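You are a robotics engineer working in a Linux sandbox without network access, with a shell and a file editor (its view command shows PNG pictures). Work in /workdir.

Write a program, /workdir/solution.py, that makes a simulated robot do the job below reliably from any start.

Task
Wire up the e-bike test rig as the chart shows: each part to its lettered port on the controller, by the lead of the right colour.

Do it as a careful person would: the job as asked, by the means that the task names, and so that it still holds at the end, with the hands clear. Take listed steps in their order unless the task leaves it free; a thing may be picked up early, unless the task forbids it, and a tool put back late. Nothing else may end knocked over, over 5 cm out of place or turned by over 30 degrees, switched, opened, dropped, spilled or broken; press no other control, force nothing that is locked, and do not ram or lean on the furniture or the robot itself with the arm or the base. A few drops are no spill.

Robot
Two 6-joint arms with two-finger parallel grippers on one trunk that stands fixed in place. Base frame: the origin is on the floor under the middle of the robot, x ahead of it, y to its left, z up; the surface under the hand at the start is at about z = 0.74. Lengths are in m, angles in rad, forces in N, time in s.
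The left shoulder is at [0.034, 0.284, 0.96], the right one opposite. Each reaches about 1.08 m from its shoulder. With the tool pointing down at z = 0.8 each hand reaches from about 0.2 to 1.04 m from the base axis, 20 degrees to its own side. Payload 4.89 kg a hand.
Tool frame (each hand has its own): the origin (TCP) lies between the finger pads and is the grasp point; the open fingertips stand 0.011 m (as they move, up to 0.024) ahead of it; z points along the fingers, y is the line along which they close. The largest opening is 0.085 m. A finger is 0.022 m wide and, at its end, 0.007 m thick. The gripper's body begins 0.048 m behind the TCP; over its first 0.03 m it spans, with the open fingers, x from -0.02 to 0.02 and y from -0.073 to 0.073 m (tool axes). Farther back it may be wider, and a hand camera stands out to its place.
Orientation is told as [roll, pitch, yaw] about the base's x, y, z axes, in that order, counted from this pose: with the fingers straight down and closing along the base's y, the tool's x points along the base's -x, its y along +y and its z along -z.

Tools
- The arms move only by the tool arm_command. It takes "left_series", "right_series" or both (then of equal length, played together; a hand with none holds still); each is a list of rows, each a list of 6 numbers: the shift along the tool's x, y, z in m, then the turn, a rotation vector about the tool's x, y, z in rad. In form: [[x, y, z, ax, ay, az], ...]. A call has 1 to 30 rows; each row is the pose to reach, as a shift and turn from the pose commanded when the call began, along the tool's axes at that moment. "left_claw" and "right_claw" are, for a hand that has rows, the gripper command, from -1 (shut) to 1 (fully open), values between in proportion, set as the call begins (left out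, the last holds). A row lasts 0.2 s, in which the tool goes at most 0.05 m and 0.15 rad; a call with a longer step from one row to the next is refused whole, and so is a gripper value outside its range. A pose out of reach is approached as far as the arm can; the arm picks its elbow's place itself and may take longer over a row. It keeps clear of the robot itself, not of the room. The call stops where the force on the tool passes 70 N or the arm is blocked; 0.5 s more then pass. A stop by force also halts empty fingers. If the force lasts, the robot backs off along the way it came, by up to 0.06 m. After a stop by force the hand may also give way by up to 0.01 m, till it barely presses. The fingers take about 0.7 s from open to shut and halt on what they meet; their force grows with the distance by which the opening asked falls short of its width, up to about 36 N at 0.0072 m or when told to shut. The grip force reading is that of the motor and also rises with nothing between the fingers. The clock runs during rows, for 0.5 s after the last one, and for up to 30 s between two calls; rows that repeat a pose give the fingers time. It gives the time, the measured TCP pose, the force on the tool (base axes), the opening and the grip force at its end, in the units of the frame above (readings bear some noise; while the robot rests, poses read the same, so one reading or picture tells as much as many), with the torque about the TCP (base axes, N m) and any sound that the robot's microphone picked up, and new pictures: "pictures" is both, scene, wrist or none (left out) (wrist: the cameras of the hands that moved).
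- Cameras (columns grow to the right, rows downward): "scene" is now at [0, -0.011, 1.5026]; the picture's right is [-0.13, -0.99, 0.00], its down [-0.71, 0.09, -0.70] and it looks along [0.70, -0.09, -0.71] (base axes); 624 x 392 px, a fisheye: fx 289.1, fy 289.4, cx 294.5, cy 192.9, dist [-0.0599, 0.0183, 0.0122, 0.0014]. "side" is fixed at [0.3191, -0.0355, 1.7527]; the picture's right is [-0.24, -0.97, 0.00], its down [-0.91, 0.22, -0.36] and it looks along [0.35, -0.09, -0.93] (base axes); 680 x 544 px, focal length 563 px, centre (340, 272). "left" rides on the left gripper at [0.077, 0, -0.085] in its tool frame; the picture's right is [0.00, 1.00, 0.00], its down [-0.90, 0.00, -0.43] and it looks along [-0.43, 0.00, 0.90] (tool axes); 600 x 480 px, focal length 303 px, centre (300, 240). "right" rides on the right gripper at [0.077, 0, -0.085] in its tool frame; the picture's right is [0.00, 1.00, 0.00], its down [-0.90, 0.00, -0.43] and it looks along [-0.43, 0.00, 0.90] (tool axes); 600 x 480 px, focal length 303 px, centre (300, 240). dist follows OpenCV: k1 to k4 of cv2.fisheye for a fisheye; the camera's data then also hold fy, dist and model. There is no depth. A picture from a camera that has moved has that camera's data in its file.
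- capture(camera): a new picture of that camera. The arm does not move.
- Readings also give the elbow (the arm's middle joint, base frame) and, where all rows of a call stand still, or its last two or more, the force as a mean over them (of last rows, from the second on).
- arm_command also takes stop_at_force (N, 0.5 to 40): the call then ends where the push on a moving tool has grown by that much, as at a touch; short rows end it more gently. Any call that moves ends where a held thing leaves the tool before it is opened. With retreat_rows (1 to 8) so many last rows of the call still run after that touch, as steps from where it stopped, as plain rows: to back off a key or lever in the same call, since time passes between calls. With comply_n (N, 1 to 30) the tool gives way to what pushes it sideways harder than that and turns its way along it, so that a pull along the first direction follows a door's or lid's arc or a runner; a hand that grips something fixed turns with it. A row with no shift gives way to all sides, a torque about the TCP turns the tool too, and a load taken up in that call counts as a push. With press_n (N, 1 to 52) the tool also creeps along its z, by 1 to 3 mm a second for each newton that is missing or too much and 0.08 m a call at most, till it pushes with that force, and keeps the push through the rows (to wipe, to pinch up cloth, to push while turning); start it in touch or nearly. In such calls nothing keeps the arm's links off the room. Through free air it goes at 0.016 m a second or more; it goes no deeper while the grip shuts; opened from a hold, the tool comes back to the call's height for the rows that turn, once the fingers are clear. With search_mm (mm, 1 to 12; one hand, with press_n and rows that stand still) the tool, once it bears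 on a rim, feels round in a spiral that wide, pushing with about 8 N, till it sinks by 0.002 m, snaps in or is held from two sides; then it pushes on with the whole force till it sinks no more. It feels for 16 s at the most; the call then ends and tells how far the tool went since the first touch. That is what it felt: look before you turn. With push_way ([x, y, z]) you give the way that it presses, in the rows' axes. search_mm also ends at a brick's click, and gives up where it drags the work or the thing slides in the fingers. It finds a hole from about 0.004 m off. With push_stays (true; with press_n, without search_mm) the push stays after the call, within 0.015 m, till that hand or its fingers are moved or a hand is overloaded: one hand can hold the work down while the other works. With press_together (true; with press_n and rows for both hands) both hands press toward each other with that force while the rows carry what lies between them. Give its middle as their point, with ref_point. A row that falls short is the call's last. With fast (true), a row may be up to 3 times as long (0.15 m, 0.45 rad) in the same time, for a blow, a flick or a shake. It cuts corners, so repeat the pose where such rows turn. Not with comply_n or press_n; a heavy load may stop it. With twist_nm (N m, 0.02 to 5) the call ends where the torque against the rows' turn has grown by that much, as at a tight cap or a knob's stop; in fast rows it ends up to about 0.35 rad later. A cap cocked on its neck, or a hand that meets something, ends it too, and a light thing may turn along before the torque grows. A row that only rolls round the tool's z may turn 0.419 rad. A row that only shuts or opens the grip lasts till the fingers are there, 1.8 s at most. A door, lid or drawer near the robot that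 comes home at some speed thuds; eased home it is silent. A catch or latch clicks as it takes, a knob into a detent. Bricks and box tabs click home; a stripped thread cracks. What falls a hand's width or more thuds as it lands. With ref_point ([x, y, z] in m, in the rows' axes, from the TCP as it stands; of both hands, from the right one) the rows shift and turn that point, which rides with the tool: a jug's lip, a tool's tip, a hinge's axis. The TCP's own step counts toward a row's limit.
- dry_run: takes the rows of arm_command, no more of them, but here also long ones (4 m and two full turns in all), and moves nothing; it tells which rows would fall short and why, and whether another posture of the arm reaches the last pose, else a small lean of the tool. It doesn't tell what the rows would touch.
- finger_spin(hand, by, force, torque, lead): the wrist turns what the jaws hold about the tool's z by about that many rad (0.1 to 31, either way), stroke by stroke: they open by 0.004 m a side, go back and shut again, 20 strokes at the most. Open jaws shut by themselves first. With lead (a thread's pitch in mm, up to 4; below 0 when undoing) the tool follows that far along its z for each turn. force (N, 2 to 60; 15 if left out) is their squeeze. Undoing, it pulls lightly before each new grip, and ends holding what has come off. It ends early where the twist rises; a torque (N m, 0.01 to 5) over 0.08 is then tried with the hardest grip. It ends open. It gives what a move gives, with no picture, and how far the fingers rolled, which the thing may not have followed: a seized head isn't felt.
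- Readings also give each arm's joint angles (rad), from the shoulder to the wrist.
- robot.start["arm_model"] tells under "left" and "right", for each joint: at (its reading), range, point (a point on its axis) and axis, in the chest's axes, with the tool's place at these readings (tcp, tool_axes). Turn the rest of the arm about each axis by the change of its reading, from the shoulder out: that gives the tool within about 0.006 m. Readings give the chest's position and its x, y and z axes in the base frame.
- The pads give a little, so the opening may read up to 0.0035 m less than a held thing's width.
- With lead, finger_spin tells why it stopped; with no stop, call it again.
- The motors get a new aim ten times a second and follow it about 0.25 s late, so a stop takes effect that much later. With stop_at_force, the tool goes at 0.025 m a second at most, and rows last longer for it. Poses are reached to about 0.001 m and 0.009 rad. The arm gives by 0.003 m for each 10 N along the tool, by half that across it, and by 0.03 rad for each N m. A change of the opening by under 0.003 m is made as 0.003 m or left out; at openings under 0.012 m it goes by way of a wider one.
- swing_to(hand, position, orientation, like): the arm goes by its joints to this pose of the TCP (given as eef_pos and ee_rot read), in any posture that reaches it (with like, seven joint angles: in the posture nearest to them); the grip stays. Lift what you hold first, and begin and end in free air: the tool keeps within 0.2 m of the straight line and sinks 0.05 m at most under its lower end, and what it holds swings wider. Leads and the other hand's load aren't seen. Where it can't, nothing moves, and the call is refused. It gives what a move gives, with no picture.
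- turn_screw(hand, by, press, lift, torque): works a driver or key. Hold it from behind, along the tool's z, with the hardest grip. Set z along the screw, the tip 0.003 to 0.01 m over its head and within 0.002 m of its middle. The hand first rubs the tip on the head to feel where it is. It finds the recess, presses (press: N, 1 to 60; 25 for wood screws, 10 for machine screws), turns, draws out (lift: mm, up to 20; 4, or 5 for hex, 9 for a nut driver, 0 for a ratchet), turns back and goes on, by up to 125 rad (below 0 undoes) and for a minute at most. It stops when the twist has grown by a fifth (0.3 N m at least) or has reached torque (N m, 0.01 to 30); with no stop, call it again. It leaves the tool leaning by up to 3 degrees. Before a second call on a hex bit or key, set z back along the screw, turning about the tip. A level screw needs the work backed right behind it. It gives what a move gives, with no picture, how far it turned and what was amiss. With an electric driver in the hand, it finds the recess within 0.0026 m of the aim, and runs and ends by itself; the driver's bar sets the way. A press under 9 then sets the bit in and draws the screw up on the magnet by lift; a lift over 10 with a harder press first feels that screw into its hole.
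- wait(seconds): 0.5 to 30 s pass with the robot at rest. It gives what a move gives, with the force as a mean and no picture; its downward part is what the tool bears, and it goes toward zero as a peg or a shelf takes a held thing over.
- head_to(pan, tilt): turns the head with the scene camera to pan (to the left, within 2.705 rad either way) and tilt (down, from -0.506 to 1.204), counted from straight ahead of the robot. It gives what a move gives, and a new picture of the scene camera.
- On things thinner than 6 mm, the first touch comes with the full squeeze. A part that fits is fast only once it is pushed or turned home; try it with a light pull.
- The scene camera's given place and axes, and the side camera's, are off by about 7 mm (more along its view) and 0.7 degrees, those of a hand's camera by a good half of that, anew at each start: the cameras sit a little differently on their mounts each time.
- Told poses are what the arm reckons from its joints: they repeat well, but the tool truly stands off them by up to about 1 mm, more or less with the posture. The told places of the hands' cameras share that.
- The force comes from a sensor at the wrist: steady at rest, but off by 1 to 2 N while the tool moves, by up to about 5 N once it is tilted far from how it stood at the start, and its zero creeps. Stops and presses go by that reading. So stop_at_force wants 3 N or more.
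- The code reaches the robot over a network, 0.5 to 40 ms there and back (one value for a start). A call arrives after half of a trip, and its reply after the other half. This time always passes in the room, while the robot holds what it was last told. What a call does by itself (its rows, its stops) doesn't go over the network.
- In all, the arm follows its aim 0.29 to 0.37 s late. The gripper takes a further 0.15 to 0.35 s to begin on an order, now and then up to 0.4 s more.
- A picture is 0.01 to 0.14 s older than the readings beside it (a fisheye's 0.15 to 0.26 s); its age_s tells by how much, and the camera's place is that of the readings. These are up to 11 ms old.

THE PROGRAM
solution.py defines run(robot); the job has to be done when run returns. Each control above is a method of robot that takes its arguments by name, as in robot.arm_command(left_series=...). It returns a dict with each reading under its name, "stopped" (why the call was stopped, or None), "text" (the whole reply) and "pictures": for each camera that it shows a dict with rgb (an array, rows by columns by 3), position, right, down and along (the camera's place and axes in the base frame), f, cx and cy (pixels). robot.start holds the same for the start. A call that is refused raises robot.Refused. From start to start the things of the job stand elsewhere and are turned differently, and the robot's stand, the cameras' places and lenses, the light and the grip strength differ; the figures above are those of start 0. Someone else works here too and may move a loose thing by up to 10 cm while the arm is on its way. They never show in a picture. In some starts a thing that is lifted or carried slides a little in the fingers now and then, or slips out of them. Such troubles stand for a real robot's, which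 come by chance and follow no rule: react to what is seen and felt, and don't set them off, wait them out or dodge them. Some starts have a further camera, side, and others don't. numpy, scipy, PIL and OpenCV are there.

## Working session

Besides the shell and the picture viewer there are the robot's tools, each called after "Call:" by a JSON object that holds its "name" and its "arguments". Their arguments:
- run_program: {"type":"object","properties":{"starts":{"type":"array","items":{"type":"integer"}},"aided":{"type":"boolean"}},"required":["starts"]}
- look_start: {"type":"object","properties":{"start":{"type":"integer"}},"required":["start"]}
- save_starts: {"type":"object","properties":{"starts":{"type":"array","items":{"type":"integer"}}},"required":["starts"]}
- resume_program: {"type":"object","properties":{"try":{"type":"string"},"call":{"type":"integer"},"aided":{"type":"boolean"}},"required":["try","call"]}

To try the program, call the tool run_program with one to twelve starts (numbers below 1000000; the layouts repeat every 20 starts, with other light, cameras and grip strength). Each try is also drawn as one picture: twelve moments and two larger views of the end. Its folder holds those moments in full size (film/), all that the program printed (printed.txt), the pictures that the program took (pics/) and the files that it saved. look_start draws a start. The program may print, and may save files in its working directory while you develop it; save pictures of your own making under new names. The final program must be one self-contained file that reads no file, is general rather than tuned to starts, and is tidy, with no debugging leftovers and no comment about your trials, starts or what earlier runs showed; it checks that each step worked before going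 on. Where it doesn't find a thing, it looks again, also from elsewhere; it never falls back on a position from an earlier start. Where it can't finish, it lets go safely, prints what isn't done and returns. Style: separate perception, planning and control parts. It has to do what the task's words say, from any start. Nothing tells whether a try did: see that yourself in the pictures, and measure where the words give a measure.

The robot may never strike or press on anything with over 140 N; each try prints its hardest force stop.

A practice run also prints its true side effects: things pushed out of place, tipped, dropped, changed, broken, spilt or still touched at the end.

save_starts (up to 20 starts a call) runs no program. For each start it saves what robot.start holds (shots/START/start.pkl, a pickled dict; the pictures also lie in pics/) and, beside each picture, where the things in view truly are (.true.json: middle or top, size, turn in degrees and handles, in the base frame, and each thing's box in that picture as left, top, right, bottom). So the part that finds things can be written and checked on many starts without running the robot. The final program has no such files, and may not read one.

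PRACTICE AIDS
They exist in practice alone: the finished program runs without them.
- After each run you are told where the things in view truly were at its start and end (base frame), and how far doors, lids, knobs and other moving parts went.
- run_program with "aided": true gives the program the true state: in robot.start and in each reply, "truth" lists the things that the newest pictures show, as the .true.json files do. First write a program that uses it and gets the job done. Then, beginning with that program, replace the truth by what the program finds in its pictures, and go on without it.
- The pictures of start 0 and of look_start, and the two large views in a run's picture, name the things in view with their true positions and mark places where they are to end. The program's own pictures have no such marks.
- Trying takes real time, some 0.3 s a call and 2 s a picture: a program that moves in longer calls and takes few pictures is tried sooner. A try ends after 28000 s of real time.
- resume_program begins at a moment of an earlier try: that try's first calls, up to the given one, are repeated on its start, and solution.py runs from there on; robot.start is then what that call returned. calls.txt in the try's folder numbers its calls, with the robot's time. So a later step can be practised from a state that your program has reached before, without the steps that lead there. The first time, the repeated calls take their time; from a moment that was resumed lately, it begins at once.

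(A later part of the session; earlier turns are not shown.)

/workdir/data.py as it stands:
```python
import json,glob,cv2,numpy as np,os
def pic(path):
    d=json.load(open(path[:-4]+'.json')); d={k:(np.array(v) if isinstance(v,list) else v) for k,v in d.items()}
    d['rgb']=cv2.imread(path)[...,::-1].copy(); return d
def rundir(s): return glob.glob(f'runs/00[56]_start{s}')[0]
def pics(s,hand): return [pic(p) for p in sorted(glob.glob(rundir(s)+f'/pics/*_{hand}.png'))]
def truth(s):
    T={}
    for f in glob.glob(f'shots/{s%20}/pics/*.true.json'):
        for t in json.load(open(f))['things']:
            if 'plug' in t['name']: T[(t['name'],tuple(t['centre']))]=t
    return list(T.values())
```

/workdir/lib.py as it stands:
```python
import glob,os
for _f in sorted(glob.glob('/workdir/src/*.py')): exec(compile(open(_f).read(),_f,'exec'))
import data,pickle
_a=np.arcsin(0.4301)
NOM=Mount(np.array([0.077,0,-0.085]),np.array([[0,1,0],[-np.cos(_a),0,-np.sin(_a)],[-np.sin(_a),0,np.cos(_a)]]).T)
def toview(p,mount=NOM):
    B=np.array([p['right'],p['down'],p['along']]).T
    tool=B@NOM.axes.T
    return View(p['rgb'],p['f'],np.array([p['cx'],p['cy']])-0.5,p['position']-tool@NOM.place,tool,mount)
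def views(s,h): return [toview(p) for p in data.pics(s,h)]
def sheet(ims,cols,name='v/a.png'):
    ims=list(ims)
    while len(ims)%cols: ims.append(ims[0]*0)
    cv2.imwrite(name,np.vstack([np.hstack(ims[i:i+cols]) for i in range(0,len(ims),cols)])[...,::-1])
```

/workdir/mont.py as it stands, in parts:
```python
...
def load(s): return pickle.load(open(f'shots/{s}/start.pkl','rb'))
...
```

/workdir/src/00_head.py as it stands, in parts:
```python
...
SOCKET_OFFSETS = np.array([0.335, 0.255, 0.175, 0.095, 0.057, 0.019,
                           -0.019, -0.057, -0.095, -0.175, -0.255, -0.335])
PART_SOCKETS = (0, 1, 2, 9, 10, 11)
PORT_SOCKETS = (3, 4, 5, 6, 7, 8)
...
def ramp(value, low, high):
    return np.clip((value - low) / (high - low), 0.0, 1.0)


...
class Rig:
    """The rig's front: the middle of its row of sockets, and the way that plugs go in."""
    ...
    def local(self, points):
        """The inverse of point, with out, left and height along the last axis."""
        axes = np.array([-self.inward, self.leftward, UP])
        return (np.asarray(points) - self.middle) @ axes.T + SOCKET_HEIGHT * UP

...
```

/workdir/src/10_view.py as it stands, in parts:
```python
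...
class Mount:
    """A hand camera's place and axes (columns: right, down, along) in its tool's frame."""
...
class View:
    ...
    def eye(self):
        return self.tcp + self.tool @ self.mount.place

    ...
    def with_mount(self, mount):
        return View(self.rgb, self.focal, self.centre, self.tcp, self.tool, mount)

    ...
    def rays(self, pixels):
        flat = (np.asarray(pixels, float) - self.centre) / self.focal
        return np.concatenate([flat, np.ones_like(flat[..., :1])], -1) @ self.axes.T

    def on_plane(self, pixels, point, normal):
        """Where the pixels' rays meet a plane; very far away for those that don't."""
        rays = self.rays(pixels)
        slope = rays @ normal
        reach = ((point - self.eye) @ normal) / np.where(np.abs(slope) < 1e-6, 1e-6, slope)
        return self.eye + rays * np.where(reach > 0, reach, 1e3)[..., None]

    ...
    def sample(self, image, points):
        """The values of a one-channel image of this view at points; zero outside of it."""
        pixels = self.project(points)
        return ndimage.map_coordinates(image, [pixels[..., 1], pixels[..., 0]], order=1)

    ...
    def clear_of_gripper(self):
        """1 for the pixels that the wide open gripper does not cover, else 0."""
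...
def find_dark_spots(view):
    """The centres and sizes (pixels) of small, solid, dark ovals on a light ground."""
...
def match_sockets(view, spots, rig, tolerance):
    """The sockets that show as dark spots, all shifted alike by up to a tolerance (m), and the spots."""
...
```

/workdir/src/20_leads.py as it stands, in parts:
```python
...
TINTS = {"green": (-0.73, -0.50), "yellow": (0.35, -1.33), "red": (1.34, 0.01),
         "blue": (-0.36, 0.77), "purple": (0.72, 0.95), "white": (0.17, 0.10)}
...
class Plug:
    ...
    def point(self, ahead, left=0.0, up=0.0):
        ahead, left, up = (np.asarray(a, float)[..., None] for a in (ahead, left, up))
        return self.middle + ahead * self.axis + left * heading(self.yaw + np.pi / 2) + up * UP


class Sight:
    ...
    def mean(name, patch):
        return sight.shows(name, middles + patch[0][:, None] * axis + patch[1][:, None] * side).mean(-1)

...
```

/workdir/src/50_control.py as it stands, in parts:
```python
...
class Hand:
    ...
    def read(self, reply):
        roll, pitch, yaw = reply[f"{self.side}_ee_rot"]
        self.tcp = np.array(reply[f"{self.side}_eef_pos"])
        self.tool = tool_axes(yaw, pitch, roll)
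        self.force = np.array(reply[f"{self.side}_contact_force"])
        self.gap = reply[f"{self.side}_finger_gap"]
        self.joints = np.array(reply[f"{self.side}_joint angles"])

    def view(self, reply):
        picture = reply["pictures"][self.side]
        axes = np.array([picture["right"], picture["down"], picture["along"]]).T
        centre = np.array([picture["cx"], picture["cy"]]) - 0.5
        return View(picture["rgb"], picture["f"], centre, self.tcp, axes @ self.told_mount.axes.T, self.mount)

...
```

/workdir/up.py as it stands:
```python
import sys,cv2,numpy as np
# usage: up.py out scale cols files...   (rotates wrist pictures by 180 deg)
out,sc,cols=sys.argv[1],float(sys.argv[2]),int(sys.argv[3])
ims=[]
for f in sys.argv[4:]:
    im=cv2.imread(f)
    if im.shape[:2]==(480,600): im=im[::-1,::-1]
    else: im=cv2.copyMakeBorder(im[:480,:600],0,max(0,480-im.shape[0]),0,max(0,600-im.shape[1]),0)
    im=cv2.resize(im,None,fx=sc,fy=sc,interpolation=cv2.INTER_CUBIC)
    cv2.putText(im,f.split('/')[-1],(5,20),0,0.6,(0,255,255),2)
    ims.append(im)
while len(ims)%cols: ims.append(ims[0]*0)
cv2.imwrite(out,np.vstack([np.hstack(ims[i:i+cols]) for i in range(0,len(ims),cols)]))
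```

View /workdir/v/a.png

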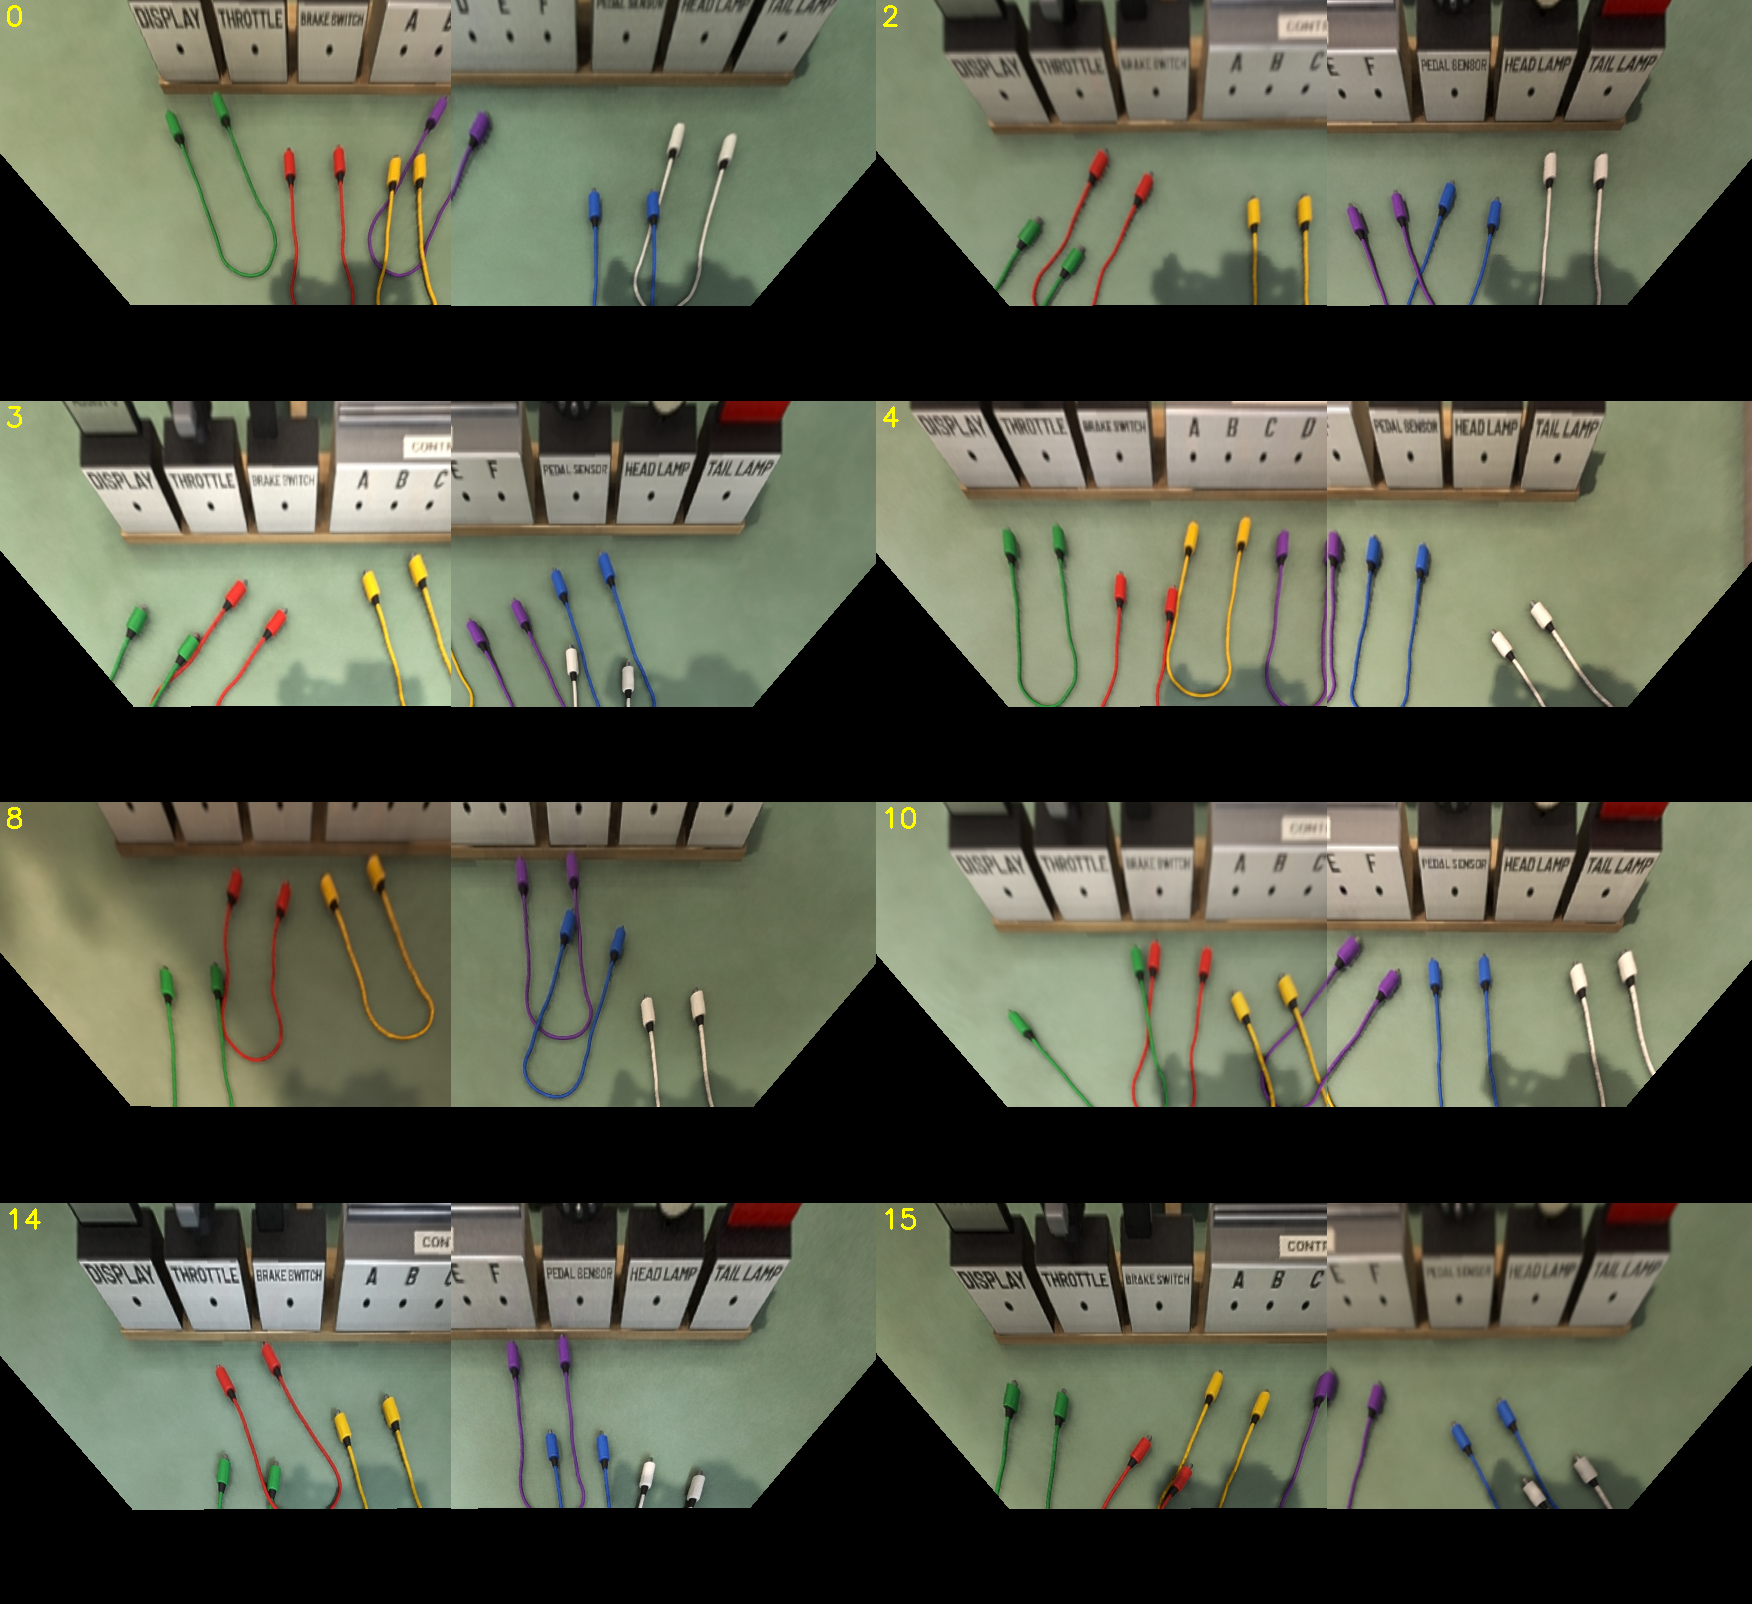

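```bash
cd /workdir; d=$(ls -d runs/005_start20); ls $d/pics | head -40; python up.py v/a.png 1.0 2 $(ls runs/005_start20/pics/*_left.png | sed -n '3,4p') $(ls runs/005_start28/pics/*_right.png | sed -n '3,4p')
```

```text
000_left.json
000_left.png
000_right.json
000_right.png
000_scene.json
000_scene.png
000_side.json
000_side.png
001_left.json
001_left.png
001_right.json
001_right.png
002_left.json
002_left.png
002_right.json
002_right.png
003_left.json
003_left.png
003_right.json
003_right.png
005_left.json
005_left.png
005_right.json
005_right.png
```

View /workdir/v/a.png

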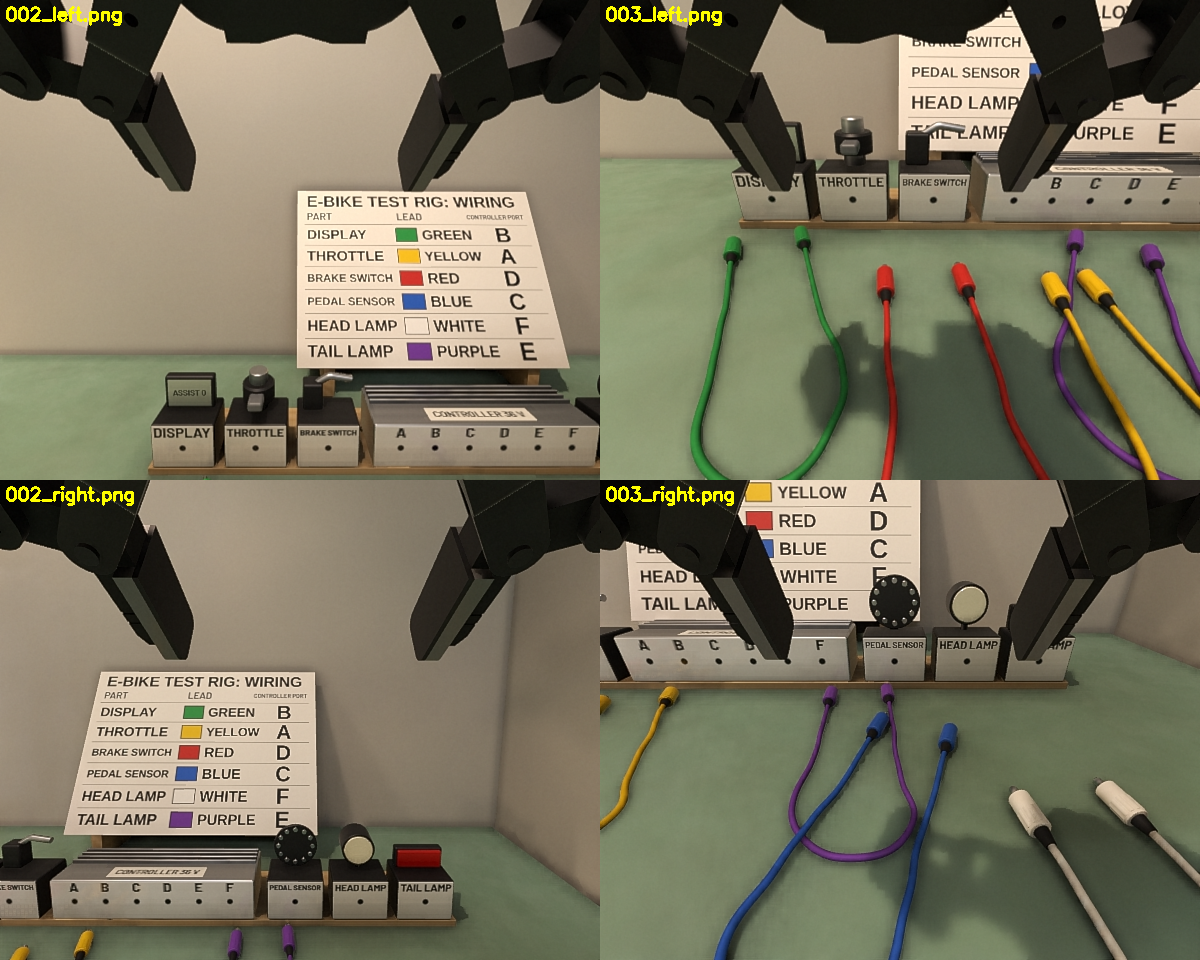

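```bash
cd /workdir; cat t_rig.py | head -40; cat > t_chart0.py <<'EOF'
from lib import *
cal=pickle.load(open('cal.pkl','rb'))
print(type(cal), list(cal)[:3], cal[list(cal)[0]])
EOF
python t_chart0.py
```

```text
from lib import *
import time
out={}
for s in range(20,40):
    V={h:views(s,h) for h in ('left','right')}
    t=time.time(); rig=find_rig([V['left'][1],V['right'][1]]) or find_rig([V['left'][3],V['right'][3]]); t=time.time()-t
    if rig is None: print(s,'none'); continue
    line=f'{s} {rig.middle.round(3)} {rig.yaw:.3f} {t:.1f}s'
    for h in V:
        m,r,n=calibrate(V[h][1:],rig,0.74); out[s,h]=(m.place,m.axes,r.middle,r.yaw)
        line+=f' | {r.middle[:2].round(4)} {r.yaw:.3f} n={n} {((m.place-NOM.place)*1000).round(1)}'
    print(line)
pickle.dump(out,open('cal.pkl','wb'))
<class 'dict'> [(20, 'left'), (20, 'right'), (21, 'left')] (array([ 0.07880124,  0.00012436, -0.09026969]), array([[ 0.00118661, -0.90235347, -0.43099514],
       [ 0.99997681,  0.00396103, -0.00553989],
       [ 0.00670613, -0.43097857,  0.90233724]]), array([ 0.82480281, -0.06855404,  0.7740059 ]), np.float64(0.0006939737115314237))
```

```bash
cd /workdir; cat >> lib.py <<'EOF'
def cviews(s,h):
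    cal=pickle.load(open('/workdir/cal.pkl','rb'))[s,h]
    m=Mount(cal[0],cal[1]); return [v.with_mount(m) for v in views(s,h)],Rig(cal[2],cal[3])
EOF
cat > t_chart0.py <<'EOF'
from lib import *
def blob(v,c):
    sm=cv2.GaussianBlur(v.rgb.astype(np.float32),(0,0),1); lg=np.log(sm+8); t=lg[...,[0,2]]-lg[...,1:2]
    o=np.array(TINTS[c]); m=(t@o/np.linalg.norm(o)>0.5*np.linalg.norm(o))&(t@o/np.linalg.norm(o)/(np.linalg.norm(t,axis=-1)+1e-6)>0.9)
    m[:100]=0
    l,n=ndimage.label(m); k=np.argmax(np.bincount(l.ravel())[1:])+1
    return np.array(ndimage.center_of_mass(l==k))[::-1]
for s in (20,21,22,23,24,28):
    (L,rig),(R,_)=cviews(s,'left'),cviews(s,'right')
    out=[]
    for c in ('green','blue','purple'):
        A=np.zeros((3,3));b=np.zeros(3)
        for v in (L[2],R[2]):
            d=v.rays(blob(v,c)); d/=np.linalg.norm(d); M=np.eye(3)-np.outer(d,d); A+=M;b+=M@v.eye
        out.append(rig.local(np.linalg.solve(A,b)).round(3))
    print(s,*out)
EOF
python t_chart0.py
```

```text
20 [-0.229  0.017  0.246] [-0.179  0.017  0.14 ] [-0.147  0.017  0.07 ]
21 [-0.225  0.019  0.246] [-0.176  0.019  0.142] [-0.143  0.019  0.073]
22 [-0.229  0.018  0.246] [-0.181  0.018  0.14 ] [-0.148  0.018  0.07 ]
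23 [-0.223  0.02   0.247] [-0.174  0.02   0.142] [-0.142  0.02   0.074]
24 [-0.228  0.018  0.246] [-0.179  0.018  0.141] [-0.146  0.018  0.071]
28 [-0.235  0.016  0.245] [-0.186  0.016  0.139] [-0.153  0.016  0.068]
```

```bash
cd /workdir; cat > t_chart0.py <<'EOF'
from lib import *
ims=[]
for s,h in ((20,'left'),(23,'right'),(28,'left'),(31,'right')):
    V,rig=cviews(s,h); v=V[2]
    u,w=np.meshgrid(np.arange(0.26,-0.26,-0.001),np.arange(0.40,0.0,-0.001))
    P=rig.point(-0.114-w*np.sin(0.436),u,w*np.cos(0.436))
    im=np.stack([v.sample(v.rgb[...,c].astype(np.float32),P) for c in range(3)],-1).astype(np.uint8)
    u,w=np.meshgrid(np.arange(0.38,-0.38,-0.76/1040),np.arange(0.07,0.0,-0.76/1040))
    P=rig.point(0*u,u,w)
    f=[np.stack([v.sample(v.rgb[...,c].astype(np.float32),P) for c in range(3)],-1).astype(np.uint8) for v in (V[1],V[3])]
    f=np.vstack(f); 
    ims.append(np.vstack([np.hstack([im[:400,:520],im[:400,:520]*0]),f[:,:1040]]))
sheet(ims,2)
EOF
python t_chart0.py
```

```text
(no output)
```

View /workdir/v/a.png

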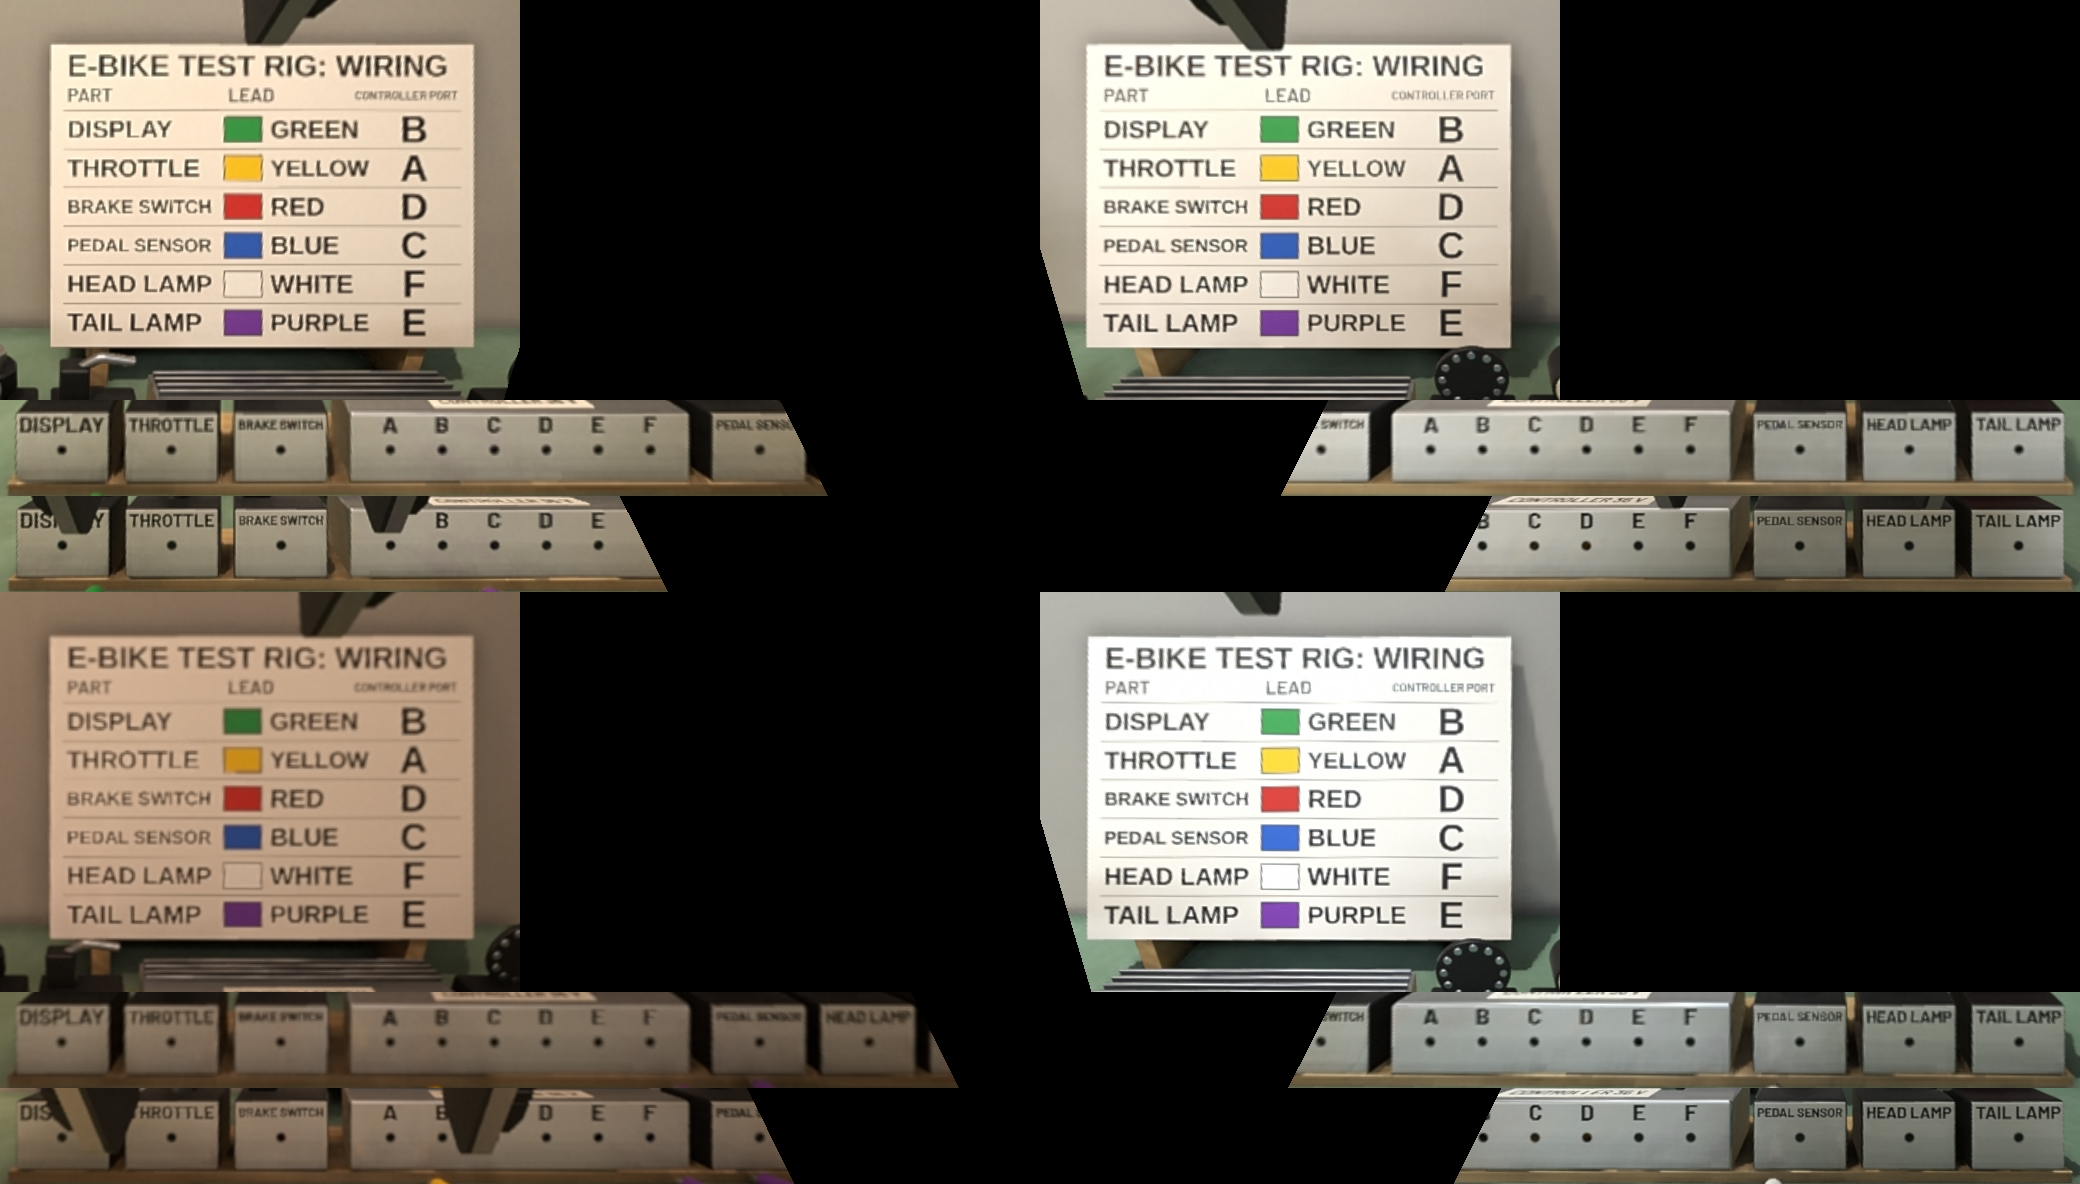

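```bash
cd /workdir; cat > src/25_chart.py <<'EOF'
# =============================================================================================
# Perception: the chart and the rig's labels
# =============================================================================================

# The chart leans back behind the rig.  On it, places are told to the left and up the slope.
CHART_FOOT = -0.114
CHART_LEAN = 0.436
CHART_ROWS = 0.271 - 0.0388 * np.arange(6)
NAME_COLUMN, SWATCH_COLUMN, LETTER_COLUMN = (0.200, 0.042), (0.029, 0.005), (-0.132, -0.176)
LABEL_BAND = (0.0585, 0.0435)


def grid(across, down, step):
    """The places of a small picture's pixels, given its edges from left to right and top to bottom."""
    return np.meshgrid(np.arange(*across, -step), np.arange(*down, -step))


def chart_point(rig, left, slope):
    return rig.point(CHART_FOOT - slope * np.sin(CHART_LEAN), left, slope * np.cos(CHART_LEAN))


def colour_patch(view, points):
    return np.stack([view.sample(view.rgb[..., i].astype(np.float32), points) for i in range(3)], -1)


def ink_of(patch):
    grey = patch.mean(-1)
    return np.clip(1 - grey / (np.percentile(grey, 85) + 1), 0, 1)


def tint_of(colours):
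    logs = np.log(colours + 8)
    return logs[..., [0, 2]] - logs[..., 1:2]


def normalised(ink, size):
    """The print in a patch, cut out, stretched to a size and scaled to be compared by a dot product."""
    ink = ramp(ink, 0.2 * ink.max(), 0.8 * ink.max() + 1e-6)
    spans = []
    for profile, share in ((ink.sum(1), 0.2), (ink.max(0), 0.45)):
        marked = np.flatnonzero(profile >= share * profile.max())
        spans.append(slice(marked[0], marked[-1] + 1))
    shape = cv2.GaussianBlur(cv2.resize(ink[tuple(spans)], size, interpolation=cv2.INTER_AREA), (0, 0), 1.0)
    shape -= shape.mean()
    return shape / (np.linalg.norm(shape) + 1e-9)


def print_likeness(first, second):
    """About 1 for the same word in two typefaces; parts of a word may lie a little to the side."""
    width = first.shape[1]
    padded = np.pad(second, ((0, 0), (3, 3)), mode="edge")
    products = np.array([(first * padded[:, shift:shift + width]).sum(0) for shift in range(7)])
    if width < 48:
        return products[2:5].sum(1).max()
    return products.reshape(7, -1, 24).sum(-1).max(0).sum()


def best_pairing(scores):
    """Each row's column in the best one-to-one pairing, and its lead over the next best pairing."""
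    orders = np.array(list(itertools.permutations(range(len(scores)))))
    totals = np.asarray(scores)[np.arange(len(scores)), orders].sum(1)
    second, first = np.argsort(totals)[-2:]
    return orders[first], totals[first] - totals[second]


def chart_shift(view, rig):
    """How far (left, up) the chart's rows of swatches and letters lie from their usual place."""
    step = 0.002
    lefts, slopes = grid((0.30, -0.30), (0.40, -0.02), step)
    patch = colour_patch(view, chart_point(rig, lefts, slopes))
    tint = tint_of(patch)
    paper = np.median(tint[(np.abs(lefts) < 0.15) & (np.abs(slopes - 0.2) < 0.1)], axis=0)
    vivid = ramp(np.linalg.norm(tint - paper, axis=-1), 0.4, 0.6).astype(np.float32)
    in_row = (np.abs(slopes[..., None] - CHART_ROWS) < 0.013).any(-1)
    in_table = np.abs(slopes - CHART_ROWS.mean()) < 0.115

    def response(image, column, half_width):
        away = np.abs(lefts - np.mean(column))
        mark = in_row & (away < half_width)
        around = in_table & (away < half_width + 0.014) & ~mark
        comb = (mark / mark.sum() - around / around.sum()).astype(np.float32)
        return cv2.matchTemplate(image.astype(np.float32), comb[30:-30, 30:-30], cv2.TM_CCORR)

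    fit = response(vivid, SWATCH_COLUMN, 0.019) + 2 * response(ink_of(patch), LETTER_COLUMN, 0.012)
    row, column = np.unravel_index(fit.argmax(), fit.shape)
    return (30 - column) * step, (30 - row) * step


def socket_label(views, rig, socket):
    """The print over a socket in each of the views that show all of it."""
    half, size = (0.012, (16, 20)) if socket in PORT_SOCKETS else (0.0325, (96, 12))
    lefts, heights = grid((half, -half), LABEL_BAND, 0.0003)
    points = rig.point(0 * lefts, SOCKET_OFFSETS[socket] + lefts, heights)
    return [normalised(ink_of(colour_patch(view, points)), size) for view in views
            if view.sample(view.clear_of_gripper().astype(np.float32), points).min() > 0.99]


def read_chart(chart_view, label_views, rig):
    """For each lead's colour its two sockets, or None where chart or labels can't be read for sure."""
    left, up = chart_shift(chart_view, rig)

    def cell(column, row, half_height=0.0165):
        lefts, slopes = grid(column, (row + half_height, row - half_height), 0.0007)
        return colour_patch(chart_view, chart_point(rig, lefts + left, slopes + up))

    def paired(column, sockets, size):
        labels = [socket_label(label_views, rig, socket) for socket in sockets]
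        prints = [normalised(ink_of(cell(column, row)), size) for row in CHART_ROWS]
        return best_pairing([[max((print_likeness(shape, label) for label in seen), default=0.0)
                              for seen in labels] for shape in prints])

    swatches = [tint_of(np.median(cell(SWATCH_COLUMN, row, 0.008), axis=(0, 1)))
                - tint_of(np.median(cell(LETTER_COLUMN, row), axis=(0, 1))) for row in CHART_ROWS]
    colours, colour_lead = best_pairing([[-np.linalg.norm(tint - own) for own in TINTS.values()]
                                         for tint in swatches])
    parts, part_lead = paired(NAME_COLUMN, PART_SOCKETS, (96, 12))
    ports, port_lead = paired(LETTER_COLUMN, PORT_SOCKETS, (16, 20))
    DEBUG_LEADS[:] = colour_lead, part_lead, port_lead, left, up
    if min(colour_lead, part_lead, port_lead) < 0.05:
        return None
    return {list(TINTS)[colour]: tuple(sorted((PART_SOCKETS[part], PORT_SOCKETS[port])))
            for colour, part, port in zip(colours, parts, ports)}

DEBUG_LEADS = []

EOF
cat > t_chart.py <<'EOF'
from lib import *
import time
want={'green':(0,4),'yellow':(1,3),'red':(2,6),'blue':(5,9),'white':(8,10),'purple':(7,11)}
for s in range(20,40):
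    (L,rig),(R,_)=cviews(s,'left'),cviews(s,'right')
    t=time.time(); o=[]
    for V in (L,R):
        r=read_chart(V[2],[L[1],R[1],L[3],R[3]],rig); o+=[r==want,np.round(DEBUG_LEADS,3)]
    print(s,*o,f'{time.time()-t:.1f}')
EOF
python t_chart.py
```

```text
20 False [1.351 0.    0.458 0.    0.   ] True [ 1.317  0.076  0.337 -0.002  0.   ] 0.8
21 True [1.295 0.727 0.425 0.    0.   ] True [1.259 0.854 0.412 0.002 0.   ] 0.7
22 False [1.342 0.119 0.434 0.    0.   ] False [ 1.317  0.047  0.459 -0.002  0.   ] 0.7
23 True [1.171 0.59  0.278 0.    0.   ] True [1.3   0.724 0.342 0.004 0.   ] 0.7
24 True [1.353 0.614 0.464 0.    0.   ] True [1.214 0.618 0.427 0.    0.002] 0.7
25 True [ 1.378  0.301  0.342 -0.002  0.   ] True [1.332 0.332 0.288 0.002 0.   ] 0.6
26 True [1.378 0.732 0.377 0.    0.   ] True [1.322 0.759 0.259 0.002 0.   ] 0.7
27 True [1.325 0.54  0.322 0.    0.   ] True [1.063 0.535 0.367 0.002 0.   ] 0.6
28 True [1.37  0.106 0.393 0.    0.   ] False [ 1.322  0.039  0.303 -0.004  0.   ] 0.6
29 True [1.352 0.698 0.21  0.    0.   ] True [1.316 0.754 0.211 0.    0.   ] 0.6
30 True [1.302 0.078 0.369 0.    0.002] True [1.266 0.148 0.391 0.    0.   ] 0.6
31 True [1.302 0.675 0.336 0.    0.   ] True [1.276 0.732 0.321 0.    0.   ] 0.6
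32 True [1.349 0.25  0.429 0.    0.   ] True [1.302 0.232 0.396 0.    0.002] 0.6
33 True [1.335 0.675 0.461 0.    0.   ] True [1.34  0.731 0.4   0.004 0.   ] 0.6
34 True [1.285 0.051 0.483 0.    0.   ] True [1.286 0.119 0.433 0.006 0.002] 0.6
35 False [1.328 0.058 0.469 0.    0.   ] False [ 1.313  0.065  0.439 -0.002  0.   ] 0.6
36 True [1.361 0.32  0.463 0.    0.   ] True [1.342 0.299 0.413 0.    0.   ] 0.6
37 True [1.342 0.384 0.288 0.    0.   ] True [1.326 0.221 0.283 0.006 0.   ] 0.7
38 False [1.358 0.553 0.061 0.    0.002] True [1.338 0.623 0.406 0.004 0.   ] 0.6
39 True [1.183 0.776 0.373 0.    0.   ] True [1.214 0.763 0.3   0.002 0.   ] 0.6
```

```bash
cd /workdir; cat > t_chart1.py <<'EOF'
from lib import *
rows=[]
for s in (20,22,35,28,38):
    (L,rig),(R,_)=cviews(s,'left'),cviews(s,'right')
    left,up=chart_shift(L[2],rig)
    r1=[];r2=[];r3=[]
    for i,k in enumerate(PART_SOCKETS):
        lefts,slopes=grid(NAME_COLUMN,(CHART_ROWS[i]+0.0165,CHART_ROWS[i]-0.0165),0.0007)
        r1.append(normalised(ink_of(colour_patch(L[2],chart_point(rig,lefts+left,slopes+up))),(96,12)))
        lb=socket_label([L[3],R[3],L[1],R[1]],rig,k); r2.append(lb[0] if lb else r1[-1]*0)
        lefts,heights=grid((0.0325,-0.0325),LABEL_BAND,0.0003)
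        r3.append(cv2.resize(ink_of(colour_patch((L if k<5 else R)[1],rig.point(0*lefts,SOCKET_OFFSETS[k]+lefts,heights))),(96,24))*0.2-0.06)
    rows+=[np.hstack(r) for r in (r1,r2,r3)]
im=np.clip(128+np.vstack(rows)*1800,0,255).astype(np.uint8)
cv2.imwrite('v/a.png',cv2.resize(im,None,fx=2.5,fy=2.5))
EOF
python t_chart1.py
```

```text
(no output)
```

View /workdir/v/a.png

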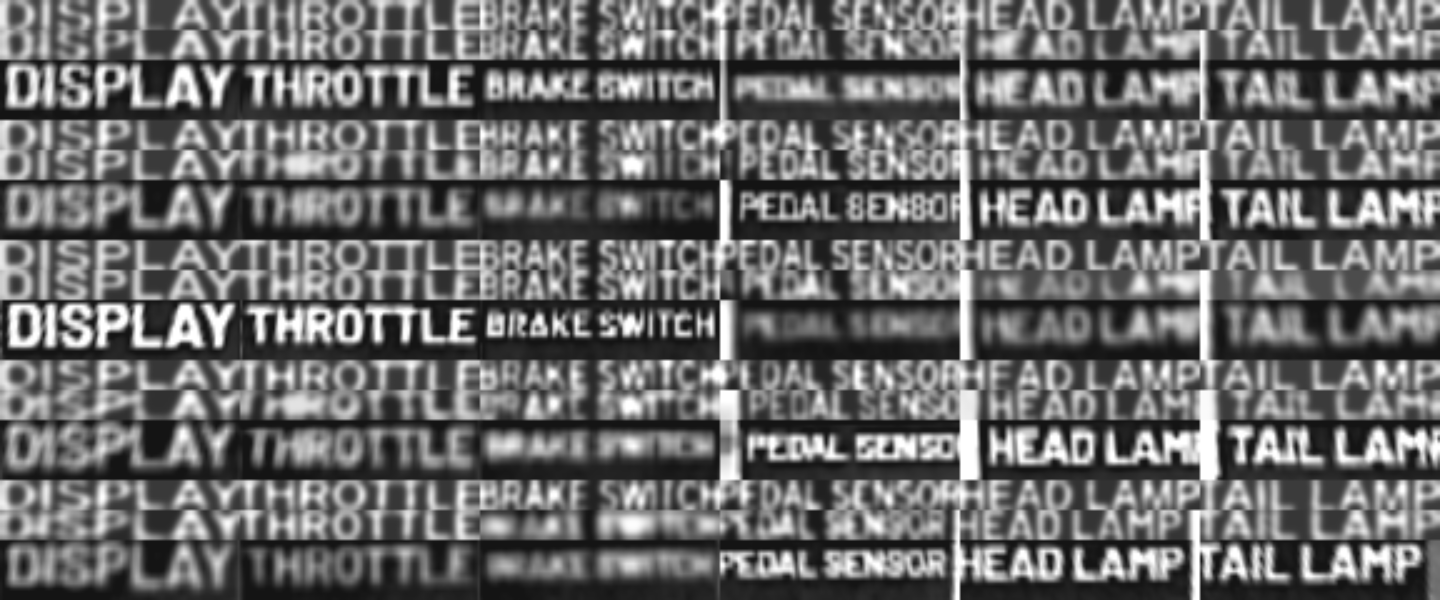

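```bash
cd /workdir; python - <<'EOF'
p='src/25_chart.py'; s=open(p).read()
a=s.index('def socket_label'); b=s.index('def read_chart')
s=s[:a]+'''def socket_labels(views, rig):
    """For each socket, the print over it in each of the views that show all of that."""
    labels = [[] for _ in SOCKET_OFFSETS]
    for view in views:
        clear = view.clear_of_gripper().astype(np.float32)
        for socket, pixel in zip(*match_sockets(view, find_dark_spots(view), rig, 0.012)):
            half, size = (0.012, LETTER_SIZE) if socket in PORT_SOCKETS else (0.0325, WORD_SIZE)
            lefts, heights = grid((half, -half), LABEL_BAND, 0.0003)
            points = rig.point(0 * lefts, lefts, heights) - rig.middle + view.on_plane(pixel, rig.middle, rig.inward)
            if view.sample(clear, points).min() > 0.99:
                labels[socket].append(normalised(ink_of(colour_patch(view, points)), size))
    return labels


'''+s[b:]
s=s.replace("        labels = [socket_label(label_views, rig, socket) for socket in sockets]\n","")
s=s.replace("    left, up = chart_shift(chart_view, rig)\n","    left, up = chart_shift(chart_view, rig)\n    labels = socket_labels(label_views, rig)\n")
s=s.replace("""for label in seen), default=0.0)
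                              for seen in labels]""","""for label in labels[socket]), default=0.0)
                              for socket in sockets]""")
s=s.replace("PART_SOCKETS, (96, 12))","PART_SOCKETS, WORD_SIZE)").replace("PORT_SOCKETS, (16, 20))","PORT_SOCKETS, LETTER_SIZE)")
s=s.replace("LABEL_BAND = (0.0585, 0.0435)\n","LABEL_BAND = (0.0585, 0.0435)\nWORD_SIZE, LETTER_SIZE = (96, 12), (16, 20)\n")
open(p,'w').write(s)
EOF
python t_chart.py
```

```text
20 False [1.351 0.    0.439 0.    0.   ] False [ 1.317  0.     0.338 -0.002  0.   ] 1.2
21 True [1.295 0.731 0.448 0.    0.   ] True [1.259 0.856 0.422 0.002 0.   ] 1.2
22 True [1.342 0.702 0.414 0.    0.   ] True [ 1.317  0.844  0.456 -0.002  0.   ] 1.2
23 True [1.171 0.546 0.31  0.    0.   ] True [1.3   0.634 0.387 0.004 0.   ] 1.2
24 False [1.353 0.    0.442 0.    0.   ] False [1.214 0.    0.436 0.    0.002] 1.1
25 False [ 1.378  0.     0.352 -0.002  0.   ] False [1.332 0.    0.308 0.002 0.   ] 1.1
26 True [1.378 0.816 0.397 0.    0.   ] True [1.322 0.812 0.286 0.002 0.   ] 1.3
27 False [1.325 0.    0.    0.    0.   ] False [1.063 0.    0.    0.002 0.   ] 1.1
28 False [1.37  0.    0.375 0.    0.   ] False [ 1.322  0.     0.333 -0.004  0.   ] 1.2
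29 True [1.352 0.69  0.218 0.    0.   ] True [1.316 0.75  0.225 0.    0.   ] 1.3
30 True [1.302 0.669 0.371 0.    0.002] True [1.266 0.796 0.388 0.    0.   ] 1.1
31 True [1.302 0.78  0.319 0.    0.   ] True [1.276 0.841 0.323 0.    0.   ] 1.2
32 True [1.349 0.312 0.45  0.    0.   ] True [1.302 0.33  0.366 0.    0.002] 1.1
33 True [1.335 0.76  0.493 0.    0.   ] True [1.34  0.756 0.417 0.004 0.   ] 1.2
34 True [1.285 0.799 0.473 0.    0.   ] True [1.286 0.799 0.39  0.006 0.002] 1.0
35 True [1.328 0.6   0.47  0.    0.   ] True [ 1.313  0.669  0.431 -0.002  0.   ] 1.0
36 True [1.361 0.479 0.428 0.    0.   ] True [1.342 0.501 0.376 0.    0.   ] 1.0
37 True [1.342 0.496 0.311 0.    0.   ] True [1.326 0.581 0.309 0.006 0.   ] 1.0
38 False [1.358 0.718 0.086 0.    0.002] True [1.338 0.675 0.401 0.004 0.   ] 1.1
39 True [1.183 0.799 0.362 0.    0.   ] True [1.214 0.788 0.29  0.002 0.   ] 1.0
```

```bash
cd /workdir; python - <<'EOF'
p='src/25_chart.py'; s=open(p).read()
s=s.replace("find_dark_spots(view), rig, 0.012)","find_dark_spots(view), rig, 0.018)").replace("port_lead) < 0.05","port_lead) < 0.15")
open(p,'w').write(s)
EOF
python t_chart.py | grep False;  cat > t_chart1.py <<'EOF'
from lib import *
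ims=[]
for s in (38,29):
    (L,rig),(R,_)=cviews(s,'left'),cviews(s,'right')
    u,w=grid((0.26,-0.26),(0.4,0),0.001)
    ims.append(colour_patch(L[2],chart_point(rig,u,w)).astype(np.uint8))
sheet(ims,2)
EOF
python t_chart1.py
```

```text
20 False [1.351 0.    0.439 0.    0.   ] False [ 1.317  0.     0.338 -0.002  0.   ] 1.0
24 False [1.353 0.    0.442 0.    0.   ] False [1.214 0.    0.436 0.    0.002] 1.0
25 False [ 1.378  0.     0.352 -0.002  0.   ] False [1.332 0.    0.308 0.002 0.   ] 1.0
27 False [1.325 0.    0.    0.    0.   ] False [1.063 0.    0.    0.002 0.   ] 0.9
28 False [1.37  0.    0.375 0.    0.   ] False [ 1.322  0.     0.333 -0.004  0.   ] 0.9
38 False [1.358 0.718 0.086 0.    0.002] True [1.338 0.675 0.401 0.004 0.   ] 0.8
```

View /workdir/v/a.png

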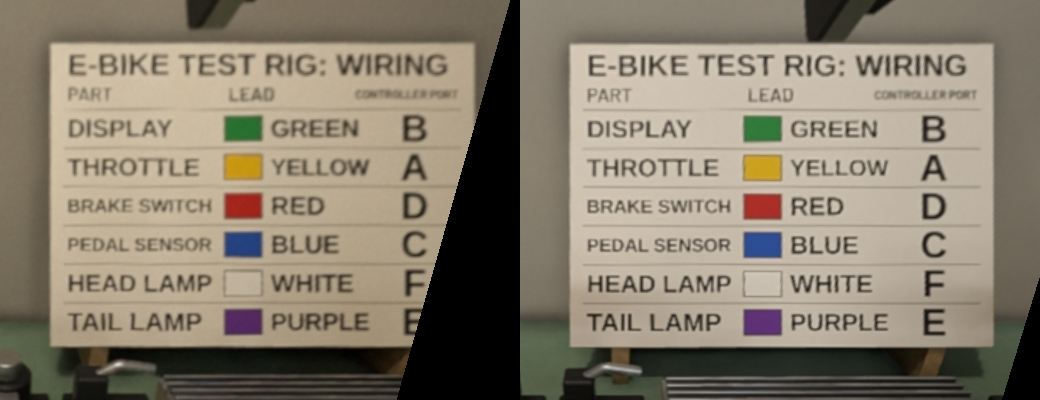

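```bash
cd /workdir; cat > t_chart1.py <<'EOF'
from lib import *
for s in (20,24,25,27,28):
    (L,rig),(R,r2)=cviews(s,'left'),cviews(s,'right')
    print(s,(r2.middle-rig.middle).round(4))
    for v in (L[1],L[3],R[1],R[3]):
        sp=find_dark_spots(v)
        print('   ',len(sp),match_sockets(v,sp,rig,0.018)[0],[i for i,l in enumerate(socket_labels([v],rig)) if l])
EOF
python t_chart1.py
```

```text
20 [-0.0012 -0.0026  0.    ]
    20 [1 2 3 4 5 6 7 8 9] [1, 2, 3, 4, 5, 6, 7, 8]
    15 [0 1 2 3 4 5 6 7] [1, 2, 5, 6, 7]
    20 [1 2 3 4 7] [2, 3, 4, 7]
    11 [ 3  4  5  6  7  8  9 10 11] [3, 4, 7, 8, 9, 11]
24 [ 0.001  -0.0015 -0.    ]
    20 [1 7 8] [1, 7, 8]
    16 [0 1 2 3 4 5 6 7 8] [0, 3, 4, 8]
    13 [ 3  6  7  8  9 10] [3, 6, 7, 8, 9, 10]
    15 [ 4  5  6  7  8  9 10 11] [5, 6, 7, 9, 10]
25 [-0.0011  0.0013 -0.    ]
    11 [1 3 4 5 6 7 8] [1, 3, 4, 5, 6, 7, 8]
    8 [0 1 2 3 4 5 6] [1, 4, 5]
    19 [ 1  2  7  8 11] [1, 2, 7, 8, 11]
    18 [ 2  3  4  5  6  7  8  9 10 11] [3, 6, 7, 8]
27 [-0.0009 -0.0004 -0.    ]
    17 [0 8] [0, 8]
    12 [0 1 2 3 4 6 7 8] [2, 3, 7, 8]
    11 [1 3 7 8] [3, 7, 8]
    12 [ 3  4  5  8  9 10] [9]
28 [-0.0002 -0.0062 -0.    ]
    18 [1 6 7] [1, 6, 7]
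    18 [0 1 2 3 4 6 7 8 9] [2, 3]
    19 [ 1  2  3  4  5  6  7  8  9 11] [2, 3, 4, 5, 6, 7, 8, 9, 11]
    10 [ 3  4  5  6  8  9 10 11] [3, 4, 8, 9]
```

```bash
cd /workdir; ls runs/003_start0/pics/*.png runs/004_start0/pics/*.png runs/008_start0/pics/*.png | tr '\n' ' '; python up.py v/a.png 1.3 2 $(ls runs/008_start0/pics/*_left.png | head -1) $(ls runs/008_start0/pics/*_left.png | tail -1)
```

```text
runs/003_start0/pics/000_left.png runs/003_start0/pics/000_right.png runs/003_start0/pics/000_scene.png runs/003_start0/pics/000_side.png runs/003_start0/pics/005_left.png runs/003_start0/pics/010_left.png runs/003_start0/pics/011_right.png runs/003_start0/pics/014_left.png runs/003_start0/pics/015_right.png runs/003_start0/pics/018_left.png runs/003_start0/pics/019_right.png runs/004_start0/pics/020_left.png runs/004_start0/pics/021_right.png runs/004_start0/pics/046_left.png runs/004_start0/pics/047_right.png runs/004_start0/pics/052_left.png runs/004_start0/pics/053_right.png runs/008_start0/pics/019_left.png runs/008_start0/pics/019_right.png runs/008_start0/pics/063_left.png 
```

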